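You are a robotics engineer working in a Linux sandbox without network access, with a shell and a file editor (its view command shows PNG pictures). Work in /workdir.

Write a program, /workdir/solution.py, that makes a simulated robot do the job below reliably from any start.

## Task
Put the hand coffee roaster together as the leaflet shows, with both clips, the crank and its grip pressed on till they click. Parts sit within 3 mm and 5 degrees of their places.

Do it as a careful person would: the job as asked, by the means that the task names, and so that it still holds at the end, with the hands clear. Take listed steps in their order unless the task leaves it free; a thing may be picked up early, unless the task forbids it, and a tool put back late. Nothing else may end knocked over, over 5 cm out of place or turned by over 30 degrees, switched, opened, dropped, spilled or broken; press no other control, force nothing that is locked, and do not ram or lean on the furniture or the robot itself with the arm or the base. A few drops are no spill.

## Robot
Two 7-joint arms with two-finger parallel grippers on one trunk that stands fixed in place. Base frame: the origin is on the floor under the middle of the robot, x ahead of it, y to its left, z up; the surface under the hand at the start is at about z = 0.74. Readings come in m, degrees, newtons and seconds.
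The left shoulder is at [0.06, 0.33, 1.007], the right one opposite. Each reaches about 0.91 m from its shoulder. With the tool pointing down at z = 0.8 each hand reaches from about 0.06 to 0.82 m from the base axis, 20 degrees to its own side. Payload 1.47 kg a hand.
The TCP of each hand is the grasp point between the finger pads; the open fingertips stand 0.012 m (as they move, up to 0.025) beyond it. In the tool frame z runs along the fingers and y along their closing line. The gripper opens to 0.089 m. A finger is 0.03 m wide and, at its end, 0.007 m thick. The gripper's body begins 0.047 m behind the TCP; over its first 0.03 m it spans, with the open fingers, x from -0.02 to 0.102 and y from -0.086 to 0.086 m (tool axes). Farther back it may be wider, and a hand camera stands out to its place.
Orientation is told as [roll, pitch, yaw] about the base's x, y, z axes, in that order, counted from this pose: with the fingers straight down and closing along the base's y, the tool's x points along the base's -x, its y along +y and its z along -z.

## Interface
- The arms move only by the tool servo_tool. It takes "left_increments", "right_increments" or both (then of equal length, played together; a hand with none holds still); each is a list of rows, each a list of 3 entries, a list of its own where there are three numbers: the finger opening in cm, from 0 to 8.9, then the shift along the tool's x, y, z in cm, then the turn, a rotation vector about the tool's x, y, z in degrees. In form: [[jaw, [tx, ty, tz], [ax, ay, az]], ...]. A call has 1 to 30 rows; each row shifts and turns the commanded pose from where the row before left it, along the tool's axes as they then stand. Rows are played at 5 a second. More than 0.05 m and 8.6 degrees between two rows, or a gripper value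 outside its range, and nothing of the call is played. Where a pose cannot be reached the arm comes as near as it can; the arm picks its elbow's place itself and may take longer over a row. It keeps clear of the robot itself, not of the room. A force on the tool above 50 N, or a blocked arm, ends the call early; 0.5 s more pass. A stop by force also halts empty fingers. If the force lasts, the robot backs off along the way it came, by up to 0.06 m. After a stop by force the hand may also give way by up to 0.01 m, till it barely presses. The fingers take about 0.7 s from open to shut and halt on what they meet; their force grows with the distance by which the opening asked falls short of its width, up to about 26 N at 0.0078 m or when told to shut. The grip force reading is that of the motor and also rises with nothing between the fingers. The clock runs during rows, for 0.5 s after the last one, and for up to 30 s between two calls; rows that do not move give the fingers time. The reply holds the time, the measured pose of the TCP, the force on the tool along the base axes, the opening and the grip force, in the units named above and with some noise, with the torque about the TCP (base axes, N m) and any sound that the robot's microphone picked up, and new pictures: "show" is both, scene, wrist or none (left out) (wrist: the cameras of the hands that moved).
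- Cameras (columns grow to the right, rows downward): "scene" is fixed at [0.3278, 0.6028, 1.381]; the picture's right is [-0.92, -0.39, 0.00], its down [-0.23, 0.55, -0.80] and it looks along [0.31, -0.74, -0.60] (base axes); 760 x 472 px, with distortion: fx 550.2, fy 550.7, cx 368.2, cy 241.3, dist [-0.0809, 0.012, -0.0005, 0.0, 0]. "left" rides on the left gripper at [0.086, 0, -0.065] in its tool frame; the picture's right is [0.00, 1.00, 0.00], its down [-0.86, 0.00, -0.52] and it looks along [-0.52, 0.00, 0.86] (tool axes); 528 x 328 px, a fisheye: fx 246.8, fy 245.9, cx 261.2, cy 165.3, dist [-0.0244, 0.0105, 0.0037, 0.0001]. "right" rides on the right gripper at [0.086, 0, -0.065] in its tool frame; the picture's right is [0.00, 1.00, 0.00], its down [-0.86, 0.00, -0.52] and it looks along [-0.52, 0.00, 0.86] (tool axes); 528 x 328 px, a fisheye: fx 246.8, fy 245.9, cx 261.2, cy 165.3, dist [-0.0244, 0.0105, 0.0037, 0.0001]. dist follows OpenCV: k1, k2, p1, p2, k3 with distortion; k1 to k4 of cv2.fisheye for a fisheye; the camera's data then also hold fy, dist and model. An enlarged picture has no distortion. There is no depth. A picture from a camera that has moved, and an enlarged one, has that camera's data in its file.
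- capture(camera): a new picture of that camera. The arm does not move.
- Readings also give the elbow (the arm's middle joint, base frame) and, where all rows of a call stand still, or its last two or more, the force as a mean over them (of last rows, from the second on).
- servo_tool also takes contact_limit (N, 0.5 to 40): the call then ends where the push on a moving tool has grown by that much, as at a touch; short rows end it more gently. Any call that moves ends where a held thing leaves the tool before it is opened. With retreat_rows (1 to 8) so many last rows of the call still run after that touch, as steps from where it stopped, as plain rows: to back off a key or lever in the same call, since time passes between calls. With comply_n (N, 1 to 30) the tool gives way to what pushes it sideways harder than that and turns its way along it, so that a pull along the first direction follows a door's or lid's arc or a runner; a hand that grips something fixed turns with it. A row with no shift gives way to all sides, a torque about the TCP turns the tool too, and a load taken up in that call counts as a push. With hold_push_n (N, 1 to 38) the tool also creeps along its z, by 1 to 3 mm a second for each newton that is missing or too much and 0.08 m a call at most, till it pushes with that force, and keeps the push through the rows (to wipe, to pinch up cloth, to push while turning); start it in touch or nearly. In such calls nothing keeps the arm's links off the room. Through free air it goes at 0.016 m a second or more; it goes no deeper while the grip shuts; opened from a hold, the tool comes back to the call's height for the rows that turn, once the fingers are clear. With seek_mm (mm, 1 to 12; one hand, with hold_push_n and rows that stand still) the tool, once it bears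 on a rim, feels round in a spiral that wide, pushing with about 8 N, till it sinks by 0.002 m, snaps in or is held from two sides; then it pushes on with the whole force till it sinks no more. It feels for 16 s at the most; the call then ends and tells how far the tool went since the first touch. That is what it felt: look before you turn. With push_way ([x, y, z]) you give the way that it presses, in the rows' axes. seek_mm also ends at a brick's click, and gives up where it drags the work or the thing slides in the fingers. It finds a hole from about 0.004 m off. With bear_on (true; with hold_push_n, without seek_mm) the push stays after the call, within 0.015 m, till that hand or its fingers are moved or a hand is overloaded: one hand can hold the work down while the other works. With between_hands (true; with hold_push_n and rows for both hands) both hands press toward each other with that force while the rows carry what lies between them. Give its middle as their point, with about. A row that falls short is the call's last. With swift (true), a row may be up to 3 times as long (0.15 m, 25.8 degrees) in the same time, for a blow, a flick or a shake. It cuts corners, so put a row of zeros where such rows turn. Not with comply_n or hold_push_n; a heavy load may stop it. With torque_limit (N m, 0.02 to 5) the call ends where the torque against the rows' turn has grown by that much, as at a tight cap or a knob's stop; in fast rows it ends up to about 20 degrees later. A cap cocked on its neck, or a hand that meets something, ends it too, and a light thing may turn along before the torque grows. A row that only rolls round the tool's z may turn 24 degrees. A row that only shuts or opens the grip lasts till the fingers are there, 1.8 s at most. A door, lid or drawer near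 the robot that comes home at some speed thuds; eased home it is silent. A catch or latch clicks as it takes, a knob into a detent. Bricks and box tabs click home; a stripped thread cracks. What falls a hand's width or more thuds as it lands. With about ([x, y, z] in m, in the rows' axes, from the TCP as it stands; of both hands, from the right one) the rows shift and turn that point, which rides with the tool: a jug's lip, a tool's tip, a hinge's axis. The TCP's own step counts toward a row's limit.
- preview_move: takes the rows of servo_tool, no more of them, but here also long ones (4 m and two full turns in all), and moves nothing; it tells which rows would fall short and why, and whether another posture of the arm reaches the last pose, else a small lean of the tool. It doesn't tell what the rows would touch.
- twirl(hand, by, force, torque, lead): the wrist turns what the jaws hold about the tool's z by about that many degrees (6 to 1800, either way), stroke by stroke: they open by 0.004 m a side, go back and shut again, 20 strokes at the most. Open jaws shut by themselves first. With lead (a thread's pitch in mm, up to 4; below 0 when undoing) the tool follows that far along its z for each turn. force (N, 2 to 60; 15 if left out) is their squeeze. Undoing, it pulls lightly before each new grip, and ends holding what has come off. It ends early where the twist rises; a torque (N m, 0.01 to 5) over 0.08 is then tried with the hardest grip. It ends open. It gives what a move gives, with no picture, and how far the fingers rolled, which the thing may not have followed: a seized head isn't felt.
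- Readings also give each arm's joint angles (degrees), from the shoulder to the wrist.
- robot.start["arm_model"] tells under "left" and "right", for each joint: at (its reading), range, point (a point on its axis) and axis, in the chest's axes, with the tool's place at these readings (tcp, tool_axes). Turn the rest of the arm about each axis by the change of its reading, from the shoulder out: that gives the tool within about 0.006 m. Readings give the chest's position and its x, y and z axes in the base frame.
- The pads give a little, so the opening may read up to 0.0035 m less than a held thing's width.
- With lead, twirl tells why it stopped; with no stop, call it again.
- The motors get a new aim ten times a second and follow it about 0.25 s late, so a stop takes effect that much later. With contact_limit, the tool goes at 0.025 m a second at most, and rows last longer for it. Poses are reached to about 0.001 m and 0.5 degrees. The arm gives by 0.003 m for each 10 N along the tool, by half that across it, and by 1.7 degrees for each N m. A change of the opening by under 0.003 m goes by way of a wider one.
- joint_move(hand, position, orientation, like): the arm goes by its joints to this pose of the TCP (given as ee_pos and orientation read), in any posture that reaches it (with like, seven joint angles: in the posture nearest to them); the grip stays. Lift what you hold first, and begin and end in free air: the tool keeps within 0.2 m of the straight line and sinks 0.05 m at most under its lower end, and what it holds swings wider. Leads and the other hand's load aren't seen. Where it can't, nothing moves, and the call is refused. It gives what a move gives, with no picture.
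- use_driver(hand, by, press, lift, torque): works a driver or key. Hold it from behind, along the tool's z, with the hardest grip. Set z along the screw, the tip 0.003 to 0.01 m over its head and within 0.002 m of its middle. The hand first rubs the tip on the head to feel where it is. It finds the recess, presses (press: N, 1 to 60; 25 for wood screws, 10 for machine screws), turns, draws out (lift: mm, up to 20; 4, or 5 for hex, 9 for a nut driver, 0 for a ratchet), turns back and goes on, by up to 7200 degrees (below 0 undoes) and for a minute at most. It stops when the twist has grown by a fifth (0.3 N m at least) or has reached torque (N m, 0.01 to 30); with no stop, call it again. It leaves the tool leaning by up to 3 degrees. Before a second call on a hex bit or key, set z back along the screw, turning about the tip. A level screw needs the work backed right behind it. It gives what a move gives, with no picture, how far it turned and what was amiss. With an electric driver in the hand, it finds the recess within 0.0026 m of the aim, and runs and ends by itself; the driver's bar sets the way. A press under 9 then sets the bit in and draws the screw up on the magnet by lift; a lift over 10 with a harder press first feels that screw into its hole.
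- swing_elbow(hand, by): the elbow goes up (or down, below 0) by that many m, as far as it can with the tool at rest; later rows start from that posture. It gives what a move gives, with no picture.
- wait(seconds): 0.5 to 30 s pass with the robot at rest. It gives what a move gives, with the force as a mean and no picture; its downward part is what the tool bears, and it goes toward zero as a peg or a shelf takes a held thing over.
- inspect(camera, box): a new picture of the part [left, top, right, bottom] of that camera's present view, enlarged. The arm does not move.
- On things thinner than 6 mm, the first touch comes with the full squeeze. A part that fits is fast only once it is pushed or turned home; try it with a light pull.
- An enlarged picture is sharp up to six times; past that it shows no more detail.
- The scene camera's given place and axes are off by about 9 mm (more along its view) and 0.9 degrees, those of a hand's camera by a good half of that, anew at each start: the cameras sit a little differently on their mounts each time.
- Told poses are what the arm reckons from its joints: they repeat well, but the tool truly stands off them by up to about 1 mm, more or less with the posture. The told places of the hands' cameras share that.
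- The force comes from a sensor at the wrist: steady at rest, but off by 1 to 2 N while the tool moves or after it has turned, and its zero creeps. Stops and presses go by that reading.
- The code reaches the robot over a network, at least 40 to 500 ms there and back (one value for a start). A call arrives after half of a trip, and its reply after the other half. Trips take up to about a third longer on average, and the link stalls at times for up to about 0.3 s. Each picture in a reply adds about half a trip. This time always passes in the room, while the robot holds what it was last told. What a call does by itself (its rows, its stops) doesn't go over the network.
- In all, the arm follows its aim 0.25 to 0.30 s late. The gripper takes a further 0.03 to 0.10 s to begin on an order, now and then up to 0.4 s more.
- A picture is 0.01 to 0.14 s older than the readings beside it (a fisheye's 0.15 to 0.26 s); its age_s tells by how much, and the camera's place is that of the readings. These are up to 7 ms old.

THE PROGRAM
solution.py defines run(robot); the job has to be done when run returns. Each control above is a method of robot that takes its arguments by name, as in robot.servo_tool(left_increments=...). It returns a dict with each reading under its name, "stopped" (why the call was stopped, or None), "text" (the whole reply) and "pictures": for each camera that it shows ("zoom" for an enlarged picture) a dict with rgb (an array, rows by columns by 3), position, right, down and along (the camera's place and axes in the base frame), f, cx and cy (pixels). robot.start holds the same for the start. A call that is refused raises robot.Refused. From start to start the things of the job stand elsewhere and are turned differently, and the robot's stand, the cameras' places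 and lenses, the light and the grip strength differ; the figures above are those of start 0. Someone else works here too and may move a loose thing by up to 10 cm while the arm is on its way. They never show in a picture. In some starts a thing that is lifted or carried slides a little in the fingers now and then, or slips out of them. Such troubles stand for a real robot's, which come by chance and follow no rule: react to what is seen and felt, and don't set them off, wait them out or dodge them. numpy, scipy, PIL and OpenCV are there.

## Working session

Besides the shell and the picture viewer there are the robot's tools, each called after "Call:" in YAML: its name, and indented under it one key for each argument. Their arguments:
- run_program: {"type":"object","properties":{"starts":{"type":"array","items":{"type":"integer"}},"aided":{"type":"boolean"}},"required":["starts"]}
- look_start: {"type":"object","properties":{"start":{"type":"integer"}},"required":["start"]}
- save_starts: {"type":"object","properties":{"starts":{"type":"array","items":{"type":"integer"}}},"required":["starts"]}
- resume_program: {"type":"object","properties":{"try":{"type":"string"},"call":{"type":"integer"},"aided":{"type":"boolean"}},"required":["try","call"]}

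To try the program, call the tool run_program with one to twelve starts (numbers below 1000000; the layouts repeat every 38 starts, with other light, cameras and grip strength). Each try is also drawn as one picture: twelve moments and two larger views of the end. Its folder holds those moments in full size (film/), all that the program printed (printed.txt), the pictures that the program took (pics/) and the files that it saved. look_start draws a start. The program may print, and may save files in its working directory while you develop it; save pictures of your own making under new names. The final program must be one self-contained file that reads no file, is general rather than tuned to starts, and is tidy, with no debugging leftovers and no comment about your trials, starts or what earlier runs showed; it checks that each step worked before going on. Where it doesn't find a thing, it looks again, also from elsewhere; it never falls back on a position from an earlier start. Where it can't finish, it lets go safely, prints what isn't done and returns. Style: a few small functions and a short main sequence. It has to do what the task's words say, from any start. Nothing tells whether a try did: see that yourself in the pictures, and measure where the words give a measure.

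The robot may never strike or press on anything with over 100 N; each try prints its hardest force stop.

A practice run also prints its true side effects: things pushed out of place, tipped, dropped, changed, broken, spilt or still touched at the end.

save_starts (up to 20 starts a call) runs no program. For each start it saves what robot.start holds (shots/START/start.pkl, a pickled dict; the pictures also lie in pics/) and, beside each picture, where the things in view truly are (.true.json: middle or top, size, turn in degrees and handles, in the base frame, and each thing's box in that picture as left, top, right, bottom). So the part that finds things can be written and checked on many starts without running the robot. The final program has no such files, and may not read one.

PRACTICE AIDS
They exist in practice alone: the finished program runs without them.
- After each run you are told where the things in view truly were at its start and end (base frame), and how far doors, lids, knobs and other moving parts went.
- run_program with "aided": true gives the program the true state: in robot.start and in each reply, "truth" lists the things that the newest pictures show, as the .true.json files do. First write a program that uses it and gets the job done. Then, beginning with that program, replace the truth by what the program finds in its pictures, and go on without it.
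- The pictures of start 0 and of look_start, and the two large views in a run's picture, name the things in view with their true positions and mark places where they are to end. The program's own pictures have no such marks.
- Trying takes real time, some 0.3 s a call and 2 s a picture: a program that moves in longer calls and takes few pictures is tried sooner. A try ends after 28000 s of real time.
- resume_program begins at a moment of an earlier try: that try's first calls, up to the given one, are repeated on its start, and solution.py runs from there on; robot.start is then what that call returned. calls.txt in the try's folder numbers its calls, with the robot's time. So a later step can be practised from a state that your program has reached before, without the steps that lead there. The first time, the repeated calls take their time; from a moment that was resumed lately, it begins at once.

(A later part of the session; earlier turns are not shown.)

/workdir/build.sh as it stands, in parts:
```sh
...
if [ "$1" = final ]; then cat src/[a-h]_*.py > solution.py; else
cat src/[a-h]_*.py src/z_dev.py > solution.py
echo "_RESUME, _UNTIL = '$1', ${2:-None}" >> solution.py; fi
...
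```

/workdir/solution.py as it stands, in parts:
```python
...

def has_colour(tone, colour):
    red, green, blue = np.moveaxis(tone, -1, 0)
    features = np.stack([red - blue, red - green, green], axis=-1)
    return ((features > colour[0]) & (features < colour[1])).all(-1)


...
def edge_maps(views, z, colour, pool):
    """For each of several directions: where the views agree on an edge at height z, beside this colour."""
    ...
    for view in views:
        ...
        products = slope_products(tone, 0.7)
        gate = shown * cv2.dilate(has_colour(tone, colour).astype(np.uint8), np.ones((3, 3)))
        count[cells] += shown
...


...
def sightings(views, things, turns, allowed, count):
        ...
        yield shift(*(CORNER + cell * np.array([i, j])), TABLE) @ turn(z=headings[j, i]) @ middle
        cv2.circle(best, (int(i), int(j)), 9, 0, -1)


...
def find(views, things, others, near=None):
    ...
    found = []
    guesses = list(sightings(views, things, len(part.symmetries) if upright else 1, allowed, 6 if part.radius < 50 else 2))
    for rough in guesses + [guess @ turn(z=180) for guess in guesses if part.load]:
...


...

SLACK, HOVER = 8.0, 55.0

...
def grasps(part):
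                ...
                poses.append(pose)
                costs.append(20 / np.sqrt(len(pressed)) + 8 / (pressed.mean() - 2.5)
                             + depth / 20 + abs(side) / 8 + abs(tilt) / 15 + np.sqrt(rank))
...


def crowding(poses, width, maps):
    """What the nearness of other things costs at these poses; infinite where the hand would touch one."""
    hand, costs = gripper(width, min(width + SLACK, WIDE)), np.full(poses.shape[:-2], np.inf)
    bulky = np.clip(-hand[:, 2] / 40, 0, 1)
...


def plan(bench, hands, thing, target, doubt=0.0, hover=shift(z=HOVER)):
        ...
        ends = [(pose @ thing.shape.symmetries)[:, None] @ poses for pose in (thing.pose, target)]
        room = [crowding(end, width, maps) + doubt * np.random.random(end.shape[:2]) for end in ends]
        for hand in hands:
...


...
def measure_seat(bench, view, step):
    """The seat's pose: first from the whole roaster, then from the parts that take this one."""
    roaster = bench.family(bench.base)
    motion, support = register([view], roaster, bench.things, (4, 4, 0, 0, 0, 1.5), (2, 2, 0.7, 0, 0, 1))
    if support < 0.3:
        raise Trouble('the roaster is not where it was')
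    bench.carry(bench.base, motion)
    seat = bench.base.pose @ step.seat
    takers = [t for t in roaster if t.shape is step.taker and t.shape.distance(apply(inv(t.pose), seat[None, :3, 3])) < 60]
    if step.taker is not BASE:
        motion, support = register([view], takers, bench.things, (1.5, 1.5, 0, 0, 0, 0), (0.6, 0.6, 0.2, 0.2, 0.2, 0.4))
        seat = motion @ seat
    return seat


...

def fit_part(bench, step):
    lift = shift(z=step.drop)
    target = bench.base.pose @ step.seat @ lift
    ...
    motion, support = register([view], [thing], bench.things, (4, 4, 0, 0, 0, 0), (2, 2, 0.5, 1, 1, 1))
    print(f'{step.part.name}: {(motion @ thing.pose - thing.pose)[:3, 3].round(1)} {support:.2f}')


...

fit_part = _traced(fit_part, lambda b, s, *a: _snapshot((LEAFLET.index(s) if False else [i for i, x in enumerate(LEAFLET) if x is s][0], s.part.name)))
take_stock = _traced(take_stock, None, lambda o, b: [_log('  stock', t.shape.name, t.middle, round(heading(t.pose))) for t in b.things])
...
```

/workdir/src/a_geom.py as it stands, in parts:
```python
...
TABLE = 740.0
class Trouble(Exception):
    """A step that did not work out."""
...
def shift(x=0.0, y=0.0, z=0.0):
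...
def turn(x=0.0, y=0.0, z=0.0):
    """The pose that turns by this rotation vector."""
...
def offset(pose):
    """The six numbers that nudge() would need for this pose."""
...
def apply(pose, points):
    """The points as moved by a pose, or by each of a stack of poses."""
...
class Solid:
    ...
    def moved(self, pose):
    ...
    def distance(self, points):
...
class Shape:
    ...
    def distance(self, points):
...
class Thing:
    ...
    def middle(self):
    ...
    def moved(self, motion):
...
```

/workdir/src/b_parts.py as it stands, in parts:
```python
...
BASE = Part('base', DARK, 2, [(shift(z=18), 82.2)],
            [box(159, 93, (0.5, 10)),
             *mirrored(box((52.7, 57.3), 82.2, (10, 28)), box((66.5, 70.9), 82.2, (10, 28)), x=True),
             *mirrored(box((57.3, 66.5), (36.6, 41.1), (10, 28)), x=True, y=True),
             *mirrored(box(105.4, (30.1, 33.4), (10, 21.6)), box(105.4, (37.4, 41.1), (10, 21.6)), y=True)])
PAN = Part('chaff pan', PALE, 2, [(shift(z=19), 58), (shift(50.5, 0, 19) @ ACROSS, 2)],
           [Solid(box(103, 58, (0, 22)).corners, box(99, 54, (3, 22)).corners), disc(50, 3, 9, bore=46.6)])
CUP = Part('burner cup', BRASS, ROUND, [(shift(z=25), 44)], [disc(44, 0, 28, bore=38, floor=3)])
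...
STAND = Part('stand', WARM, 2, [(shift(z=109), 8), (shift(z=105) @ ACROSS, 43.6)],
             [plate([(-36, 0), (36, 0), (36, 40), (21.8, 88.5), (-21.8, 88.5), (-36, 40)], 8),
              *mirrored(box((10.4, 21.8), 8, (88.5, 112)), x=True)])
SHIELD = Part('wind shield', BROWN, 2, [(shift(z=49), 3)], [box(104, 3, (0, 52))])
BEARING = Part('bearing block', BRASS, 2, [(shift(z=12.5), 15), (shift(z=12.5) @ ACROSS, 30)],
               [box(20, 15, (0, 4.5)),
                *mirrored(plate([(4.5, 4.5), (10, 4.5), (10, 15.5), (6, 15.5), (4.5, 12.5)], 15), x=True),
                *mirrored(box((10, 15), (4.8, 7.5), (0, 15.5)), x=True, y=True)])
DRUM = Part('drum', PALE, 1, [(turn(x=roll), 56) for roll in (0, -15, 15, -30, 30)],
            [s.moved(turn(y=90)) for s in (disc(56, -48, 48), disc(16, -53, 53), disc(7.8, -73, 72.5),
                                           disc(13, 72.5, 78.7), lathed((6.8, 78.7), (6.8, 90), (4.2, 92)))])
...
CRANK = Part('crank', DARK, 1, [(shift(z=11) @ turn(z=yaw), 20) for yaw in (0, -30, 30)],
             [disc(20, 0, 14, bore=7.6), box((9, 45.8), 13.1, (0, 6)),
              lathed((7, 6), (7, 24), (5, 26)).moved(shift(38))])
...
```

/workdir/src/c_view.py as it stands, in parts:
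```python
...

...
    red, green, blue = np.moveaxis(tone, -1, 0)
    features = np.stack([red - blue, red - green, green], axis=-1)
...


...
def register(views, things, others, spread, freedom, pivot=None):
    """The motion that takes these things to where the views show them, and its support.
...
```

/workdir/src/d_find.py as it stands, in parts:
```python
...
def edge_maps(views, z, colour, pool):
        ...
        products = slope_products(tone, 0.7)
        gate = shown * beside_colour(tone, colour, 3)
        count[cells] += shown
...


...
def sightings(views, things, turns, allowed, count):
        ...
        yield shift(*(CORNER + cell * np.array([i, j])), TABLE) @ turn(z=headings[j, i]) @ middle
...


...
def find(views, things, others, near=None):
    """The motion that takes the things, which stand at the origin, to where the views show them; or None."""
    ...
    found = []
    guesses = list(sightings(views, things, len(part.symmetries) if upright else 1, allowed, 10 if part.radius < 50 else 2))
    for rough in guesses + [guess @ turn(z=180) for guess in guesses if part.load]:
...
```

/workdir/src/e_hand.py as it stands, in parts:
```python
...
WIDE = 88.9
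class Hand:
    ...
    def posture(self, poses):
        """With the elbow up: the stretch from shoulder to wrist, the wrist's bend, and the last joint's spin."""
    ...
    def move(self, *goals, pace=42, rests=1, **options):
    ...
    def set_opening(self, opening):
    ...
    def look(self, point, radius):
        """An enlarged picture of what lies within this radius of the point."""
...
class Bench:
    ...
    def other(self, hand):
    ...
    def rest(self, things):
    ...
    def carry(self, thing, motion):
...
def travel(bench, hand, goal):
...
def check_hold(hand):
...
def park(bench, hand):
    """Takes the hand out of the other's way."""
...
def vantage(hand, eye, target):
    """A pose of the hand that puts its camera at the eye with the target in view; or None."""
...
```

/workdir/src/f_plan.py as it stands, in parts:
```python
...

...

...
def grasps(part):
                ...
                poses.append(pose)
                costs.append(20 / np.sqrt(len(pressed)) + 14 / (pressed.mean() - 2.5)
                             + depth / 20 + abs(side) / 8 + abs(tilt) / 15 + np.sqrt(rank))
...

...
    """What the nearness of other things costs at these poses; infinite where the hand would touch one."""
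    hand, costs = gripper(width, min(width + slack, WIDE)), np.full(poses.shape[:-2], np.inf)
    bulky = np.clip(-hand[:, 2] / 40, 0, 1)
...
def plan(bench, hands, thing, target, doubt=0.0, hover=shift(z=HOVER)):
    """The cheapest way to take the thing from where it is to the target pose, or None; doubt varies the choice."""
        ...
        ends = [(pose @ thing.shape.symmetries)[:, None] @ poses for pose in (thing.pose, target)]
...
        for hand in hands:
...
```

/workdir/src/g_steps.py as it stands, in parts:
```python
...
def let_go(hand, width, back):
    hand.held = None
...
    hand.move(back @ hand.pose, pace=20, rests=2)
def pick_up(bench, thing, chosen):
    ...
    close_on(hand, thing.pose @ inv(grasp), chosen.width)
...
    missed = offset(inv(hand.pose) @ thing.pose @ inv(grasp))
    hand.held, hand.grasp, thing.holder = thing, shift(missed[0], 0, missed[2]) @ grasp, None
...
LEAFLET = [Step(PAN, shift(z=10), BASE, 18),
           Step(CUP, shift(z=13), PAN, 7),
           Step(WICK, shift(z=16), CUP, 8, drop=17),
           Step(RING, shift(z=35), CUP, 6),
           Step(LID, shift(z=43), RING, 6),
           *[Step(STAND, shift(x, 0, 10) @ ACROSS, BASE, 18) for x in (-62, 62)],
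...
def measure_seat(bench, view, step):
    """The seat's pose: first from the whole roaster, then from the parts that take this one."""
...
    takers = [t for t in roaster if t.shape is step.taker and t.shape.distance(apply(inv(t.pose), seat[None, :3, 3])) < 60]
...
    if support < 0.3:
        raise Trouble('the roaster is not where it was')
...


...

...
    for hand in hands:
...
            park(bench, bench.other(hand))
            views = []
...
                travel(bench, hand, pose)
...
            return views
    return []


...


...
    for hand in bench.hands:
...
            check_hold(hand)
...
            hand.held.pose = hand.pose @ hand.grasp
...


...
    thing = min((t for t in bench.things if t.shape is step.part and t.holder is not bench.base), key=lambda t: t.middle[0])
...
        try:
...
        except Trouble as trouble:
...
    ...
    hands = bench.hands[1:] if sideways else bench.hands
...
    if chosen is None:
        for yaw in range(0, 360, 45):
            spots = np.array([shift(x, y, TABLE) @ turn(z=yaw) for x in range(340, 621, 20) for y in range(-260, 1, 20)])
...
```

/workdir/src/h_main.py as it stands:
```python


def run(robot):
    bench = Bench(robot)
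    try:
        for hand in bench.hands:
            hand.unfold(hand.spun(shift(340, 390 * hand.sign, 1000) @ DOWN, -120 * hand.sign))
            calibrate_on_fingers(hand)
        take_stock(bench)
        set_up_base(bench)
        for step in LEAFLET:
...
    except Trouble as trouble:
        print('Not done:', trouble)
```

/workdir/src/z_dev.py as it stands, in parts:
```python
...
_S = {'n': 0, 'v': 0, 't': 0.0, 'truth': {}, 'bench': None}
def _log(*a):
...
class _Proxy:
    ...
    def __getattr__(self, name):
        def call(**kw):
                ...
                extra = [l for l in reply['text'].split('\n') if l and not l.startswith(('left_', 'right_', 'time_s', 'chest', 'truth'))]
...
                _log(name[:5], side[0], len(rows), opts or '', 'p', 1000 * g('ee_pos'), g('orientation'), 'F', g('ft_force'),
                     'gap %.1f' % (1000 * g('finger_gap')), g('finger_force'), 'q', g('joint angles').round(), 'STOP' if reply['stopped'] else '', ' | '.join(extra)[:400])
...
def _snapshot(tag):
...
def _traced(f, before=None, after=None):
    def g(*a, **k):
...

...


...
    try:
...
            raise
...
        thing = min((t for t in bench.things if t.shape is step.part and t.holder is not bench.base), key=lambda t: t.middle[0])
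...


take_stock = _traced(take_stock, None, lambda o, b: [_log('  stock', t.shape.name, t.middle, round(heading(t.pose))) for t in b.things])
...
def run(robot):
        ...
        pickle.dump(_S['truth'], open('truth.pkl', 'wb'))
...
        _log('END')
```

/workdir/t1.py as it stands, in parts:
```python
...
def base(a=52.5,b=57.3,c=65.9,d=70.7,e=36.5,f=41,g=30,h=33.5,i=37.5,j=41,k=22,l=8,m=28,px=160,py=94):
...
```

View /workdir/v/a.png

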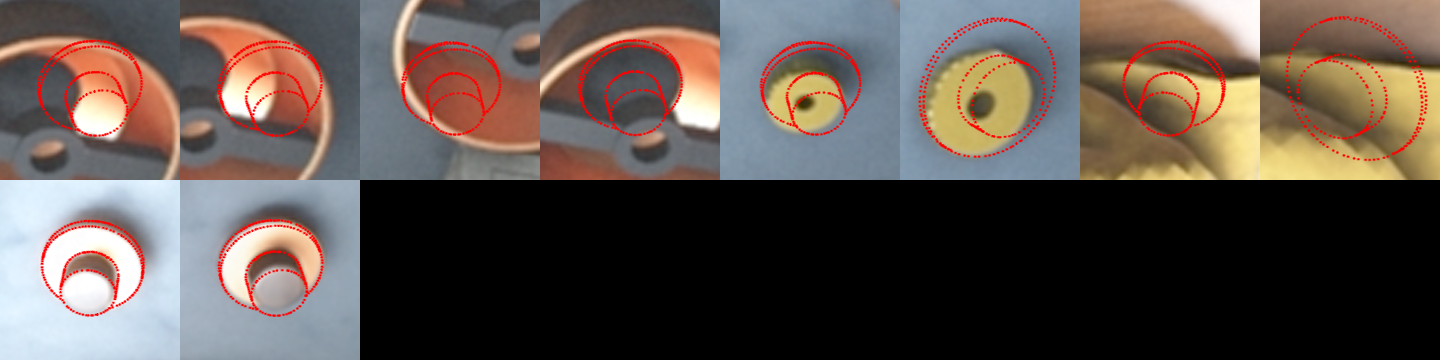

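View /workdir/v/b.png

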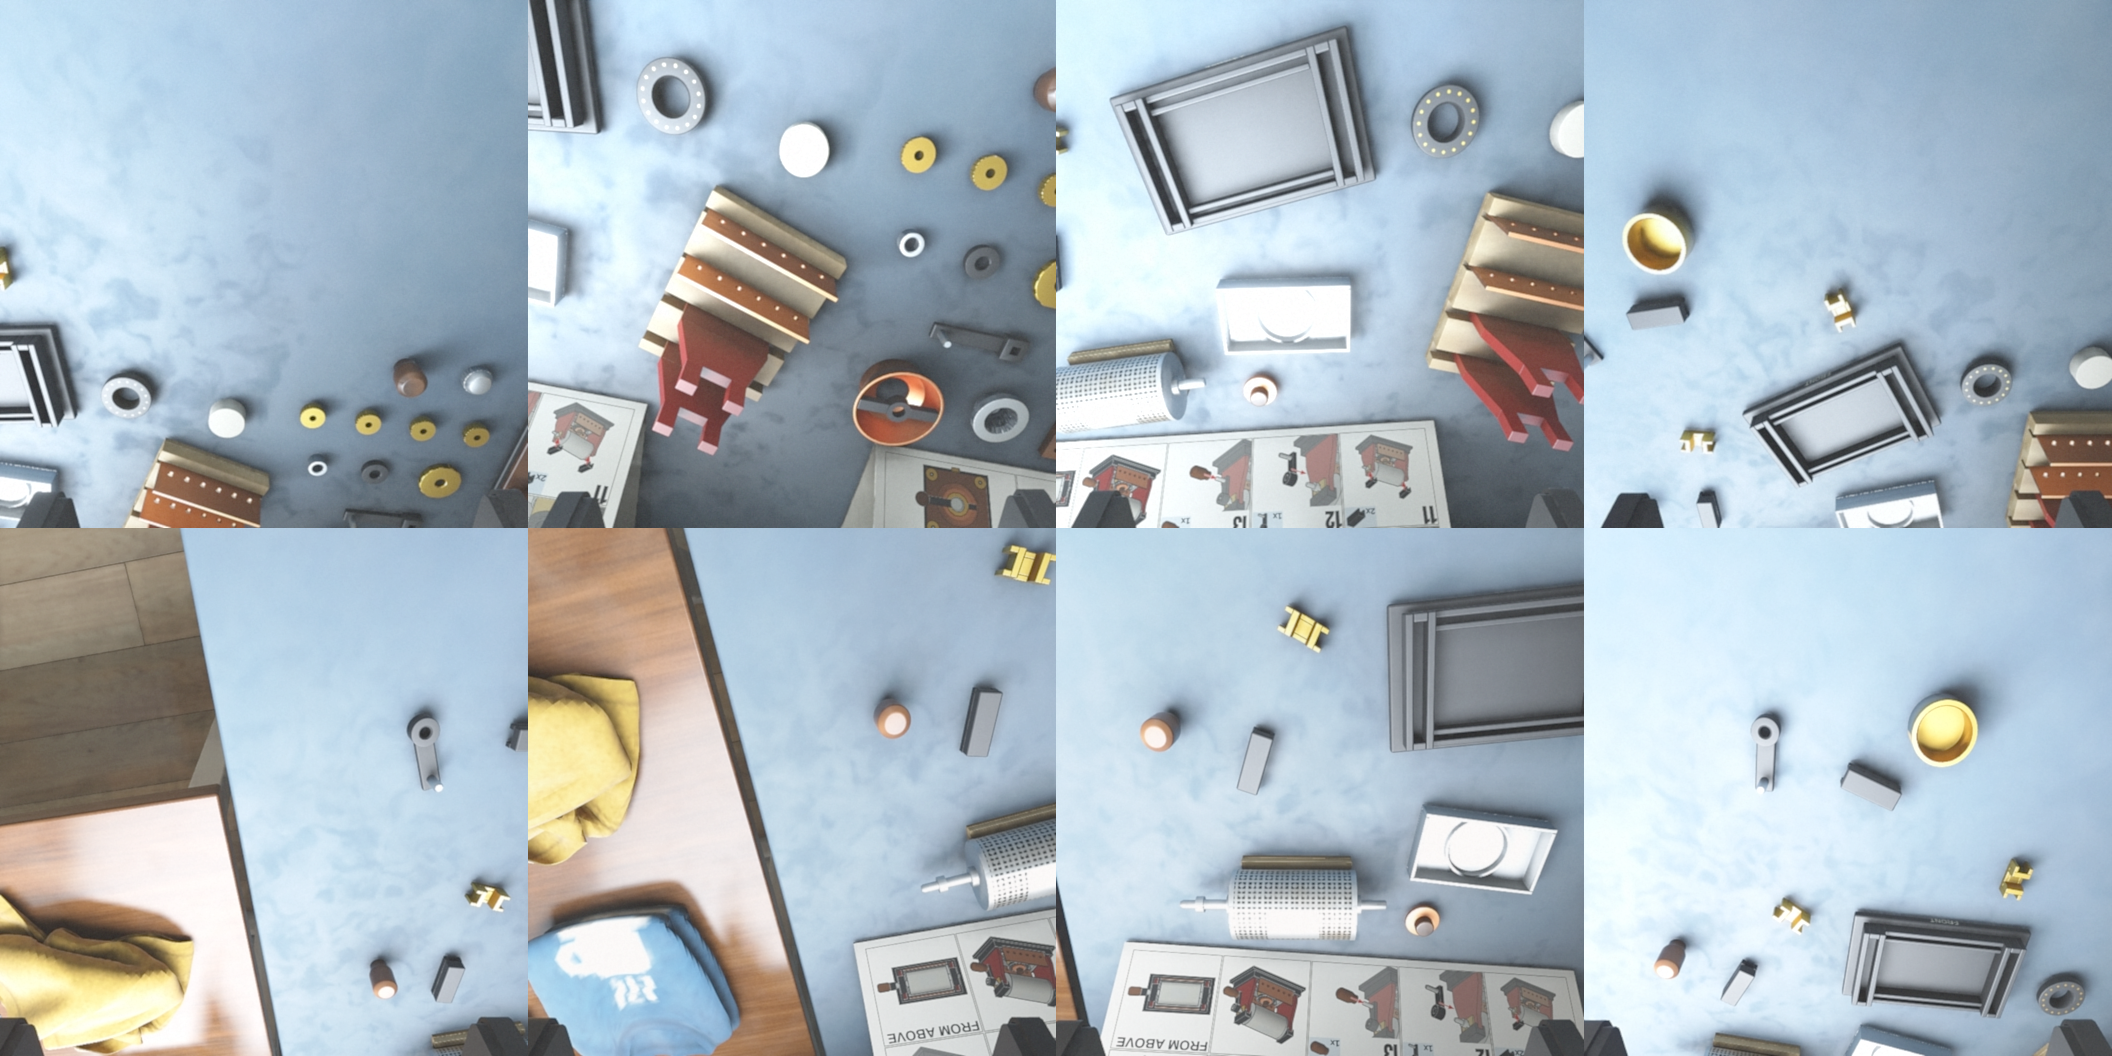

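```bash
cd /workdir
python3 - <<'E'
def sub(f,a,b,n=1):
    s=open(f).read(); assert a in s,(f,a); open(f,'w').write(s.replace(a,b) if n==0 else s.replace(a,b,n))
f='src/c_view.py'
sub(f,"""def has_colour(tone, colour):
    red, green, blue = np.moveaxis(tone, -1, 0)
    features = np.stack([red - blue, red - green, green], axis=-1)
    return ((features > colour[0]) & (features < colour[1])).all(-1)
""",'''def beside_colour(tone, colour, reach):
    """A weight that is greatest near this colour, and near glare that may hide it."""
    red, green, blue = np.moveaxis(tone, -1, 0)
    features = np.stack([red - blue, red - green, green], axis=-1)
    match = ((features > colour[0]) & (features < colour[1])).all(-1) | (red > 5.55)
    return 0.3 + 0.7 * cv2.dilate(match.astype(np.float32), np.ones((reach, reach)))
''')
f='src/d_find.py'
sub(f,"cv2.dilate(has_colour(tone, colour).astype(np.uint8), np.ones((3, 3)))","beside_colour(tone, colour, 3)")
sub(f,"cv2.circle(best, (int(i), int(j)), 9, 0, -1)","cv2.circle(best, (int(i), int(j)), 13, 0, -1)")
sub(f,"6 if part.radius < 50 else 2","10 if part.radius < 50 else 2")
f='src/f_plan.py'
sub(f,"SLACK, HOVER = 8.0, 55.0","SLACK, EASE, HOVER = 8.0, 4.0, 55.0")
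sub(f,"def crowding(poses, width, maps):","def crowding(poses, width, slack, maps):")
sub(f,"min(width + SLACK, WIDE)), np.full","min(width + slack, WIDE)), np.full")
sub(f,"room = [crowding(end, width, maps) + doubt * np.random.random(end.shape[:2]) for end in ends]",
"""room = [crowding(end, width, slack, maps) + doubt * np.random.random(end.shape[:2])
                for end, slack in zip(ends, (SLACK, EASE))]""")
sub(f,"8 / (pressed.mean() - 2.5)","14 / (pressed.mean() - 2.5)")
f='src/g_steps.py'
sub(f,"""    hand.held = None
    hand.set_opening(width + SLACK)""","""    hand.held = None
    hand.set_opening(width + EASE)""")
sub(f,"""    roaster = bench.family(bench.base)
    motion, support = register([view], roaster, bench.things, (4, 4, 0, 0, 0, 1.5), (2, 2, 0.7, 0, 0, 1))
    if support < 0.3:
        raise Trouble('the roaster is not where it was')
    bench.carry(bench.base, motion)
    seat = bench.base.pose @ step.seat
    takers = [t for t in roaster if t.shape is step.taker and t.shape.distance(apply(inv(t.pose), seat[None, :3, 3])) < 60]
    if step.taker is not BASE:
        motion, support = register([view], takers, bench.things, (1.5, 1.5, 0, 0, 0, 0), (0.6, 0.6, 0.2, 0.2, 0.2, 0.4))
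        seat = motion @ seat
    return seat
""","""    roaster, seat = bench.family(bench.base), bench.base.pose @ step.seat
    takers = [t for t in roaster if t.shape is step.taker and t.shape.distance(apply(inv(t.pose), seat[None, :3, 3])) < 60]
    motion, support = register([view], takers, bench.things, (2, 2, 0, 0, 0, 0), (1, 1, 0.3, 0, 0, 0.2))
    if support < 0.3:
        raise Trouble('the roaster is not where it was')
    return motion @ seat
""")
sub(f,'''def fit_part(bench, step):
    lift''','''def look_around(bench, point, radius, hands):
    """Views of the point from three sides, by the first of these hands that gets there."""
    for hand in hands:
        eyes = [np.array(point) + apply(turn(z=yaw), (110, 0, 230)) for yaw in (60, 180, 300)]
        poses = [pose for pose in (vantage(hand, eye, point) for eye in eyes) if pose is not None]
        if len(poses) > 1:
            park(bench, bench.other(hand))
            views = []
            for pose in sorted(poses, key=lambda pose: hand.posture(pose)[2], reverse=bool(hand.posture(hand.pose)[2] > 0)):
                travel(bench, hand, pose)
                views.append(hand.look(point, radius))
            return views
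    return []


def search(bench, thing):
    """Finds a thing again that is not where it was thought to be."""
    root = thing.holder if thing.holder not in (None, bench.base) else thing
    family, near = bench.family(root), np.r_[root.middle[:2], TABLE]
    views = look_around(bench, near, 140, sorted(bench.hands, key=lambda hand: -hand.sign * near[1]))
    local = [t.moved(inv(root.pose)) for t in family]
    pose = find(views, local, bench.rest(family), near) if root.shape not in (STAND, SHIELD, DRUM) else None
    if pose is None:
        raise Trouble(f'the {thing.shape.name} is lost')
    bench.carry(root, pose @ inv(root.pose))


def free_hands(bench):
    for hand in bench.hands:
        if hand.held and hand.gap > 1:
            hand.move(shift(z=HOVER) @ hand.pose, pace=10)
            check_hold(hand)
            travel(bench, hand, shift(z=HOVER) @ hand.origin)
            hand.move(shift(z=8) @ hand.origin, pace=15, rests=2)
            hand.move(shift(z=-2) @ hand.origin, pace=2, contact_limit=4)
            hand.held.pose = hand.pose @ hand.grasp
        if hand.opening == 0:
            let_go(hand, hand.gap + 4, shift(z=HOVER))


def do_step(bench, step):
    thing = min((t for t in bench.things if t.shape is step.part and t.holder is not bench.base), key=lambda t: t.middle[0])
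    for attempt in range(3):
        try:
            return fit_part(bench, step, thing, attempt)
        except Trouble as trouble:
            print(trouble)
            free_hands(bench)
            if thing.shape in (STAND, SHIELD, DRUM) and attempt == 0:
                look_around(bench, np.r_[thing.middle[:2], TABLE], 140, sorted(bench.hands, key=lambda hand: -hand.sign * thing.middle[1]))
                if thing.holder is None:
                    thing.pose = thing.was
            else:
                search(bench, thing)
    raise Trouble(f'the {step.part.name} is not in its place')


def fit_part(bench, step, thing, attempt):
    lift''')
sub(f,"""    thing = min((t for t in bench.things if t.shape is step.part and t.holder is not bench.base), key=lambda t: t.middle[0])
    chosen = plan(bench, hands, thing, target, hover=back)
    if chosen is None:
        for yaw""","""    chosen = plan(bench, hands, thing, target, attempt, hover=back)
    if chosen is None:
        for yaw""")
sub(f,"    missed = offset(","    hand.origin, thing.was = hand.pose, thing.pose\n    missed = offset(")
sub(f,"""    print(f'{step.part.name}: {(motion @ thing.pose - thing.pose)[:3, 3].round(1)} {support:.2f}')
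""","")
sub('src/h_main.py',"fit_part(bench, step)","do_step(bench, step)")
f='src/z_dev.py'
sub(f,"""fit_part = _traced(fit_part, lambda b, s, *a: _snapshot((LEAFLET.index(s) if False else [i for i, x in enumerate(LEAFLET) if x is s][0], s.part.name)))""",
"""fit_part = _traced(fit_part)
_do_step = _traced(do_step, lambda b, s, *a: _snapshot(([i for i, x in enumerate(LEAFLET) if x is s][0], s.part.name)))


def do_step(bench, step):
    try:
        _do_step(bench, step)
    except Trouble as t:
        print('SKIP', step.part.name, t)
        if step.part in (STAND, BEARING, DRUM, CRANK, PAN, CUP):
            raise
        free_hands(bench)
        thing = min((t for t in bench.things if t.shape is step.part and t.holder is not bench.base), key=lambda t: t.middle[0])
        thing.holder, thing.pose = bench.base, bench.base.pose @ step.seat

""")
sub(f,"                fit_part(bench, step)","                do_step(bench, step)")
sub(f,"""                _log(name[:5], side[0],""","""                extra = [l.replace('the commanded pose', '#').split('#')[0] for l in extra if 'joints allow' not in l]
                _S.setdefault('calls', []).append((_S['n'], name, side, rows, opts, reply['stopped'], g('ee_pos'), g('orientation')))
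                _log(name[:5], side[0],""")
sub(f,"""        _log('END')""","""        pickle.dump(_S.get('calls'), open('calls.pkl', 'wb'))
        _log('END')""")
E
export OMP_NUM_THREADS=1 OPENBLAS_NUM_THREADS=1; sed -i 's/24,allowed,6))/24,allowed,10))/' t16.py; python3 t16.py; python3 t14.py 0 2 9 11; ./build.sh
```

```text
[740.41  17.42 751.53] 0.68 [(2, 259), (6, 262)]
[718.91 400.53 750.77] 0.43 [(1, 262)]
[531.7  340.22 751.28] 0.42 [(0, 267), (1, 251)]
[531.67 391.99 751.23] 0.44 [(0, 268), (1, 255)]
[725.93 384.   750.72] 0.49 [(1, 263)]
[764.47 377.53 750.74] 0.34 [(1, 270)]
[592.52 354.44 750.95] 0.33 [(0, 275), (1, 255)]
[ 528.56 -386.9   750.64] 0.22 [(4, 269), (5, 257)]
[ 385.47 -311.45  750.72] 0.24 [(4, 256)]
[ 542.5  -371.2   751.25] 0.23 [(4, 271), (5, 256)]
[740.44  17.42 751.53] 0.68 [(2, 261), (6, 263)]
0: base [610. -96.] 91 room 31 -> [560. -30.] -90 room 20 True
    f pan r10/6 r cup r-0/19 wick l-0/8e  ring l-0/7e r lid l40/2e stand l-0/33 stand l10/33 hield r-20/24 hield l10/15 block r-0/12 block r-0/12 drum r-15/40e clip r-0/8 clip r-0/8 crank r40/12e grip? 10
2: base [633.  41.] 177 room 24 -> [560. -30.] -110 room 25 True
    f pan l30/2 r cup r-0/19e wick l-0/8e  ring l-0/7e r lid l-0/12 stand l-0/23e stand l10/23e hield l-10/15 hield l-20/24 block l-0/12 block r-0/12 drum r-15/43e clip l-0/8 clip r-0/8 crank r-10/21 grip? 6
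9: base [538.  38.] -80 room 27
    f pan l-0/8 r cup l-0/19e wick l-0/8e  ring l-0/7e r lid l-10/10 stand l-0/23e stand l-0/33 hield l10/15 hield l-20/24 block l-0/12 block l-0/12 drum r-0/50 clip l-0/8 clip r-0/8 crank r40/14e grip? 6
11: base [570.  44.] -89 room 23
    f pan l-0/8 r cup l-0/19e wick r-0/8e  ring l-0/7 r lid l-0/12e stand l-0/23e stand l-0/33 hield l10/15 hield l-20/24 block l-0/12 block r-20/8 drum r-0/50 clip r-0/8 clip l20/9 crank r-10/21 grip? 5
```

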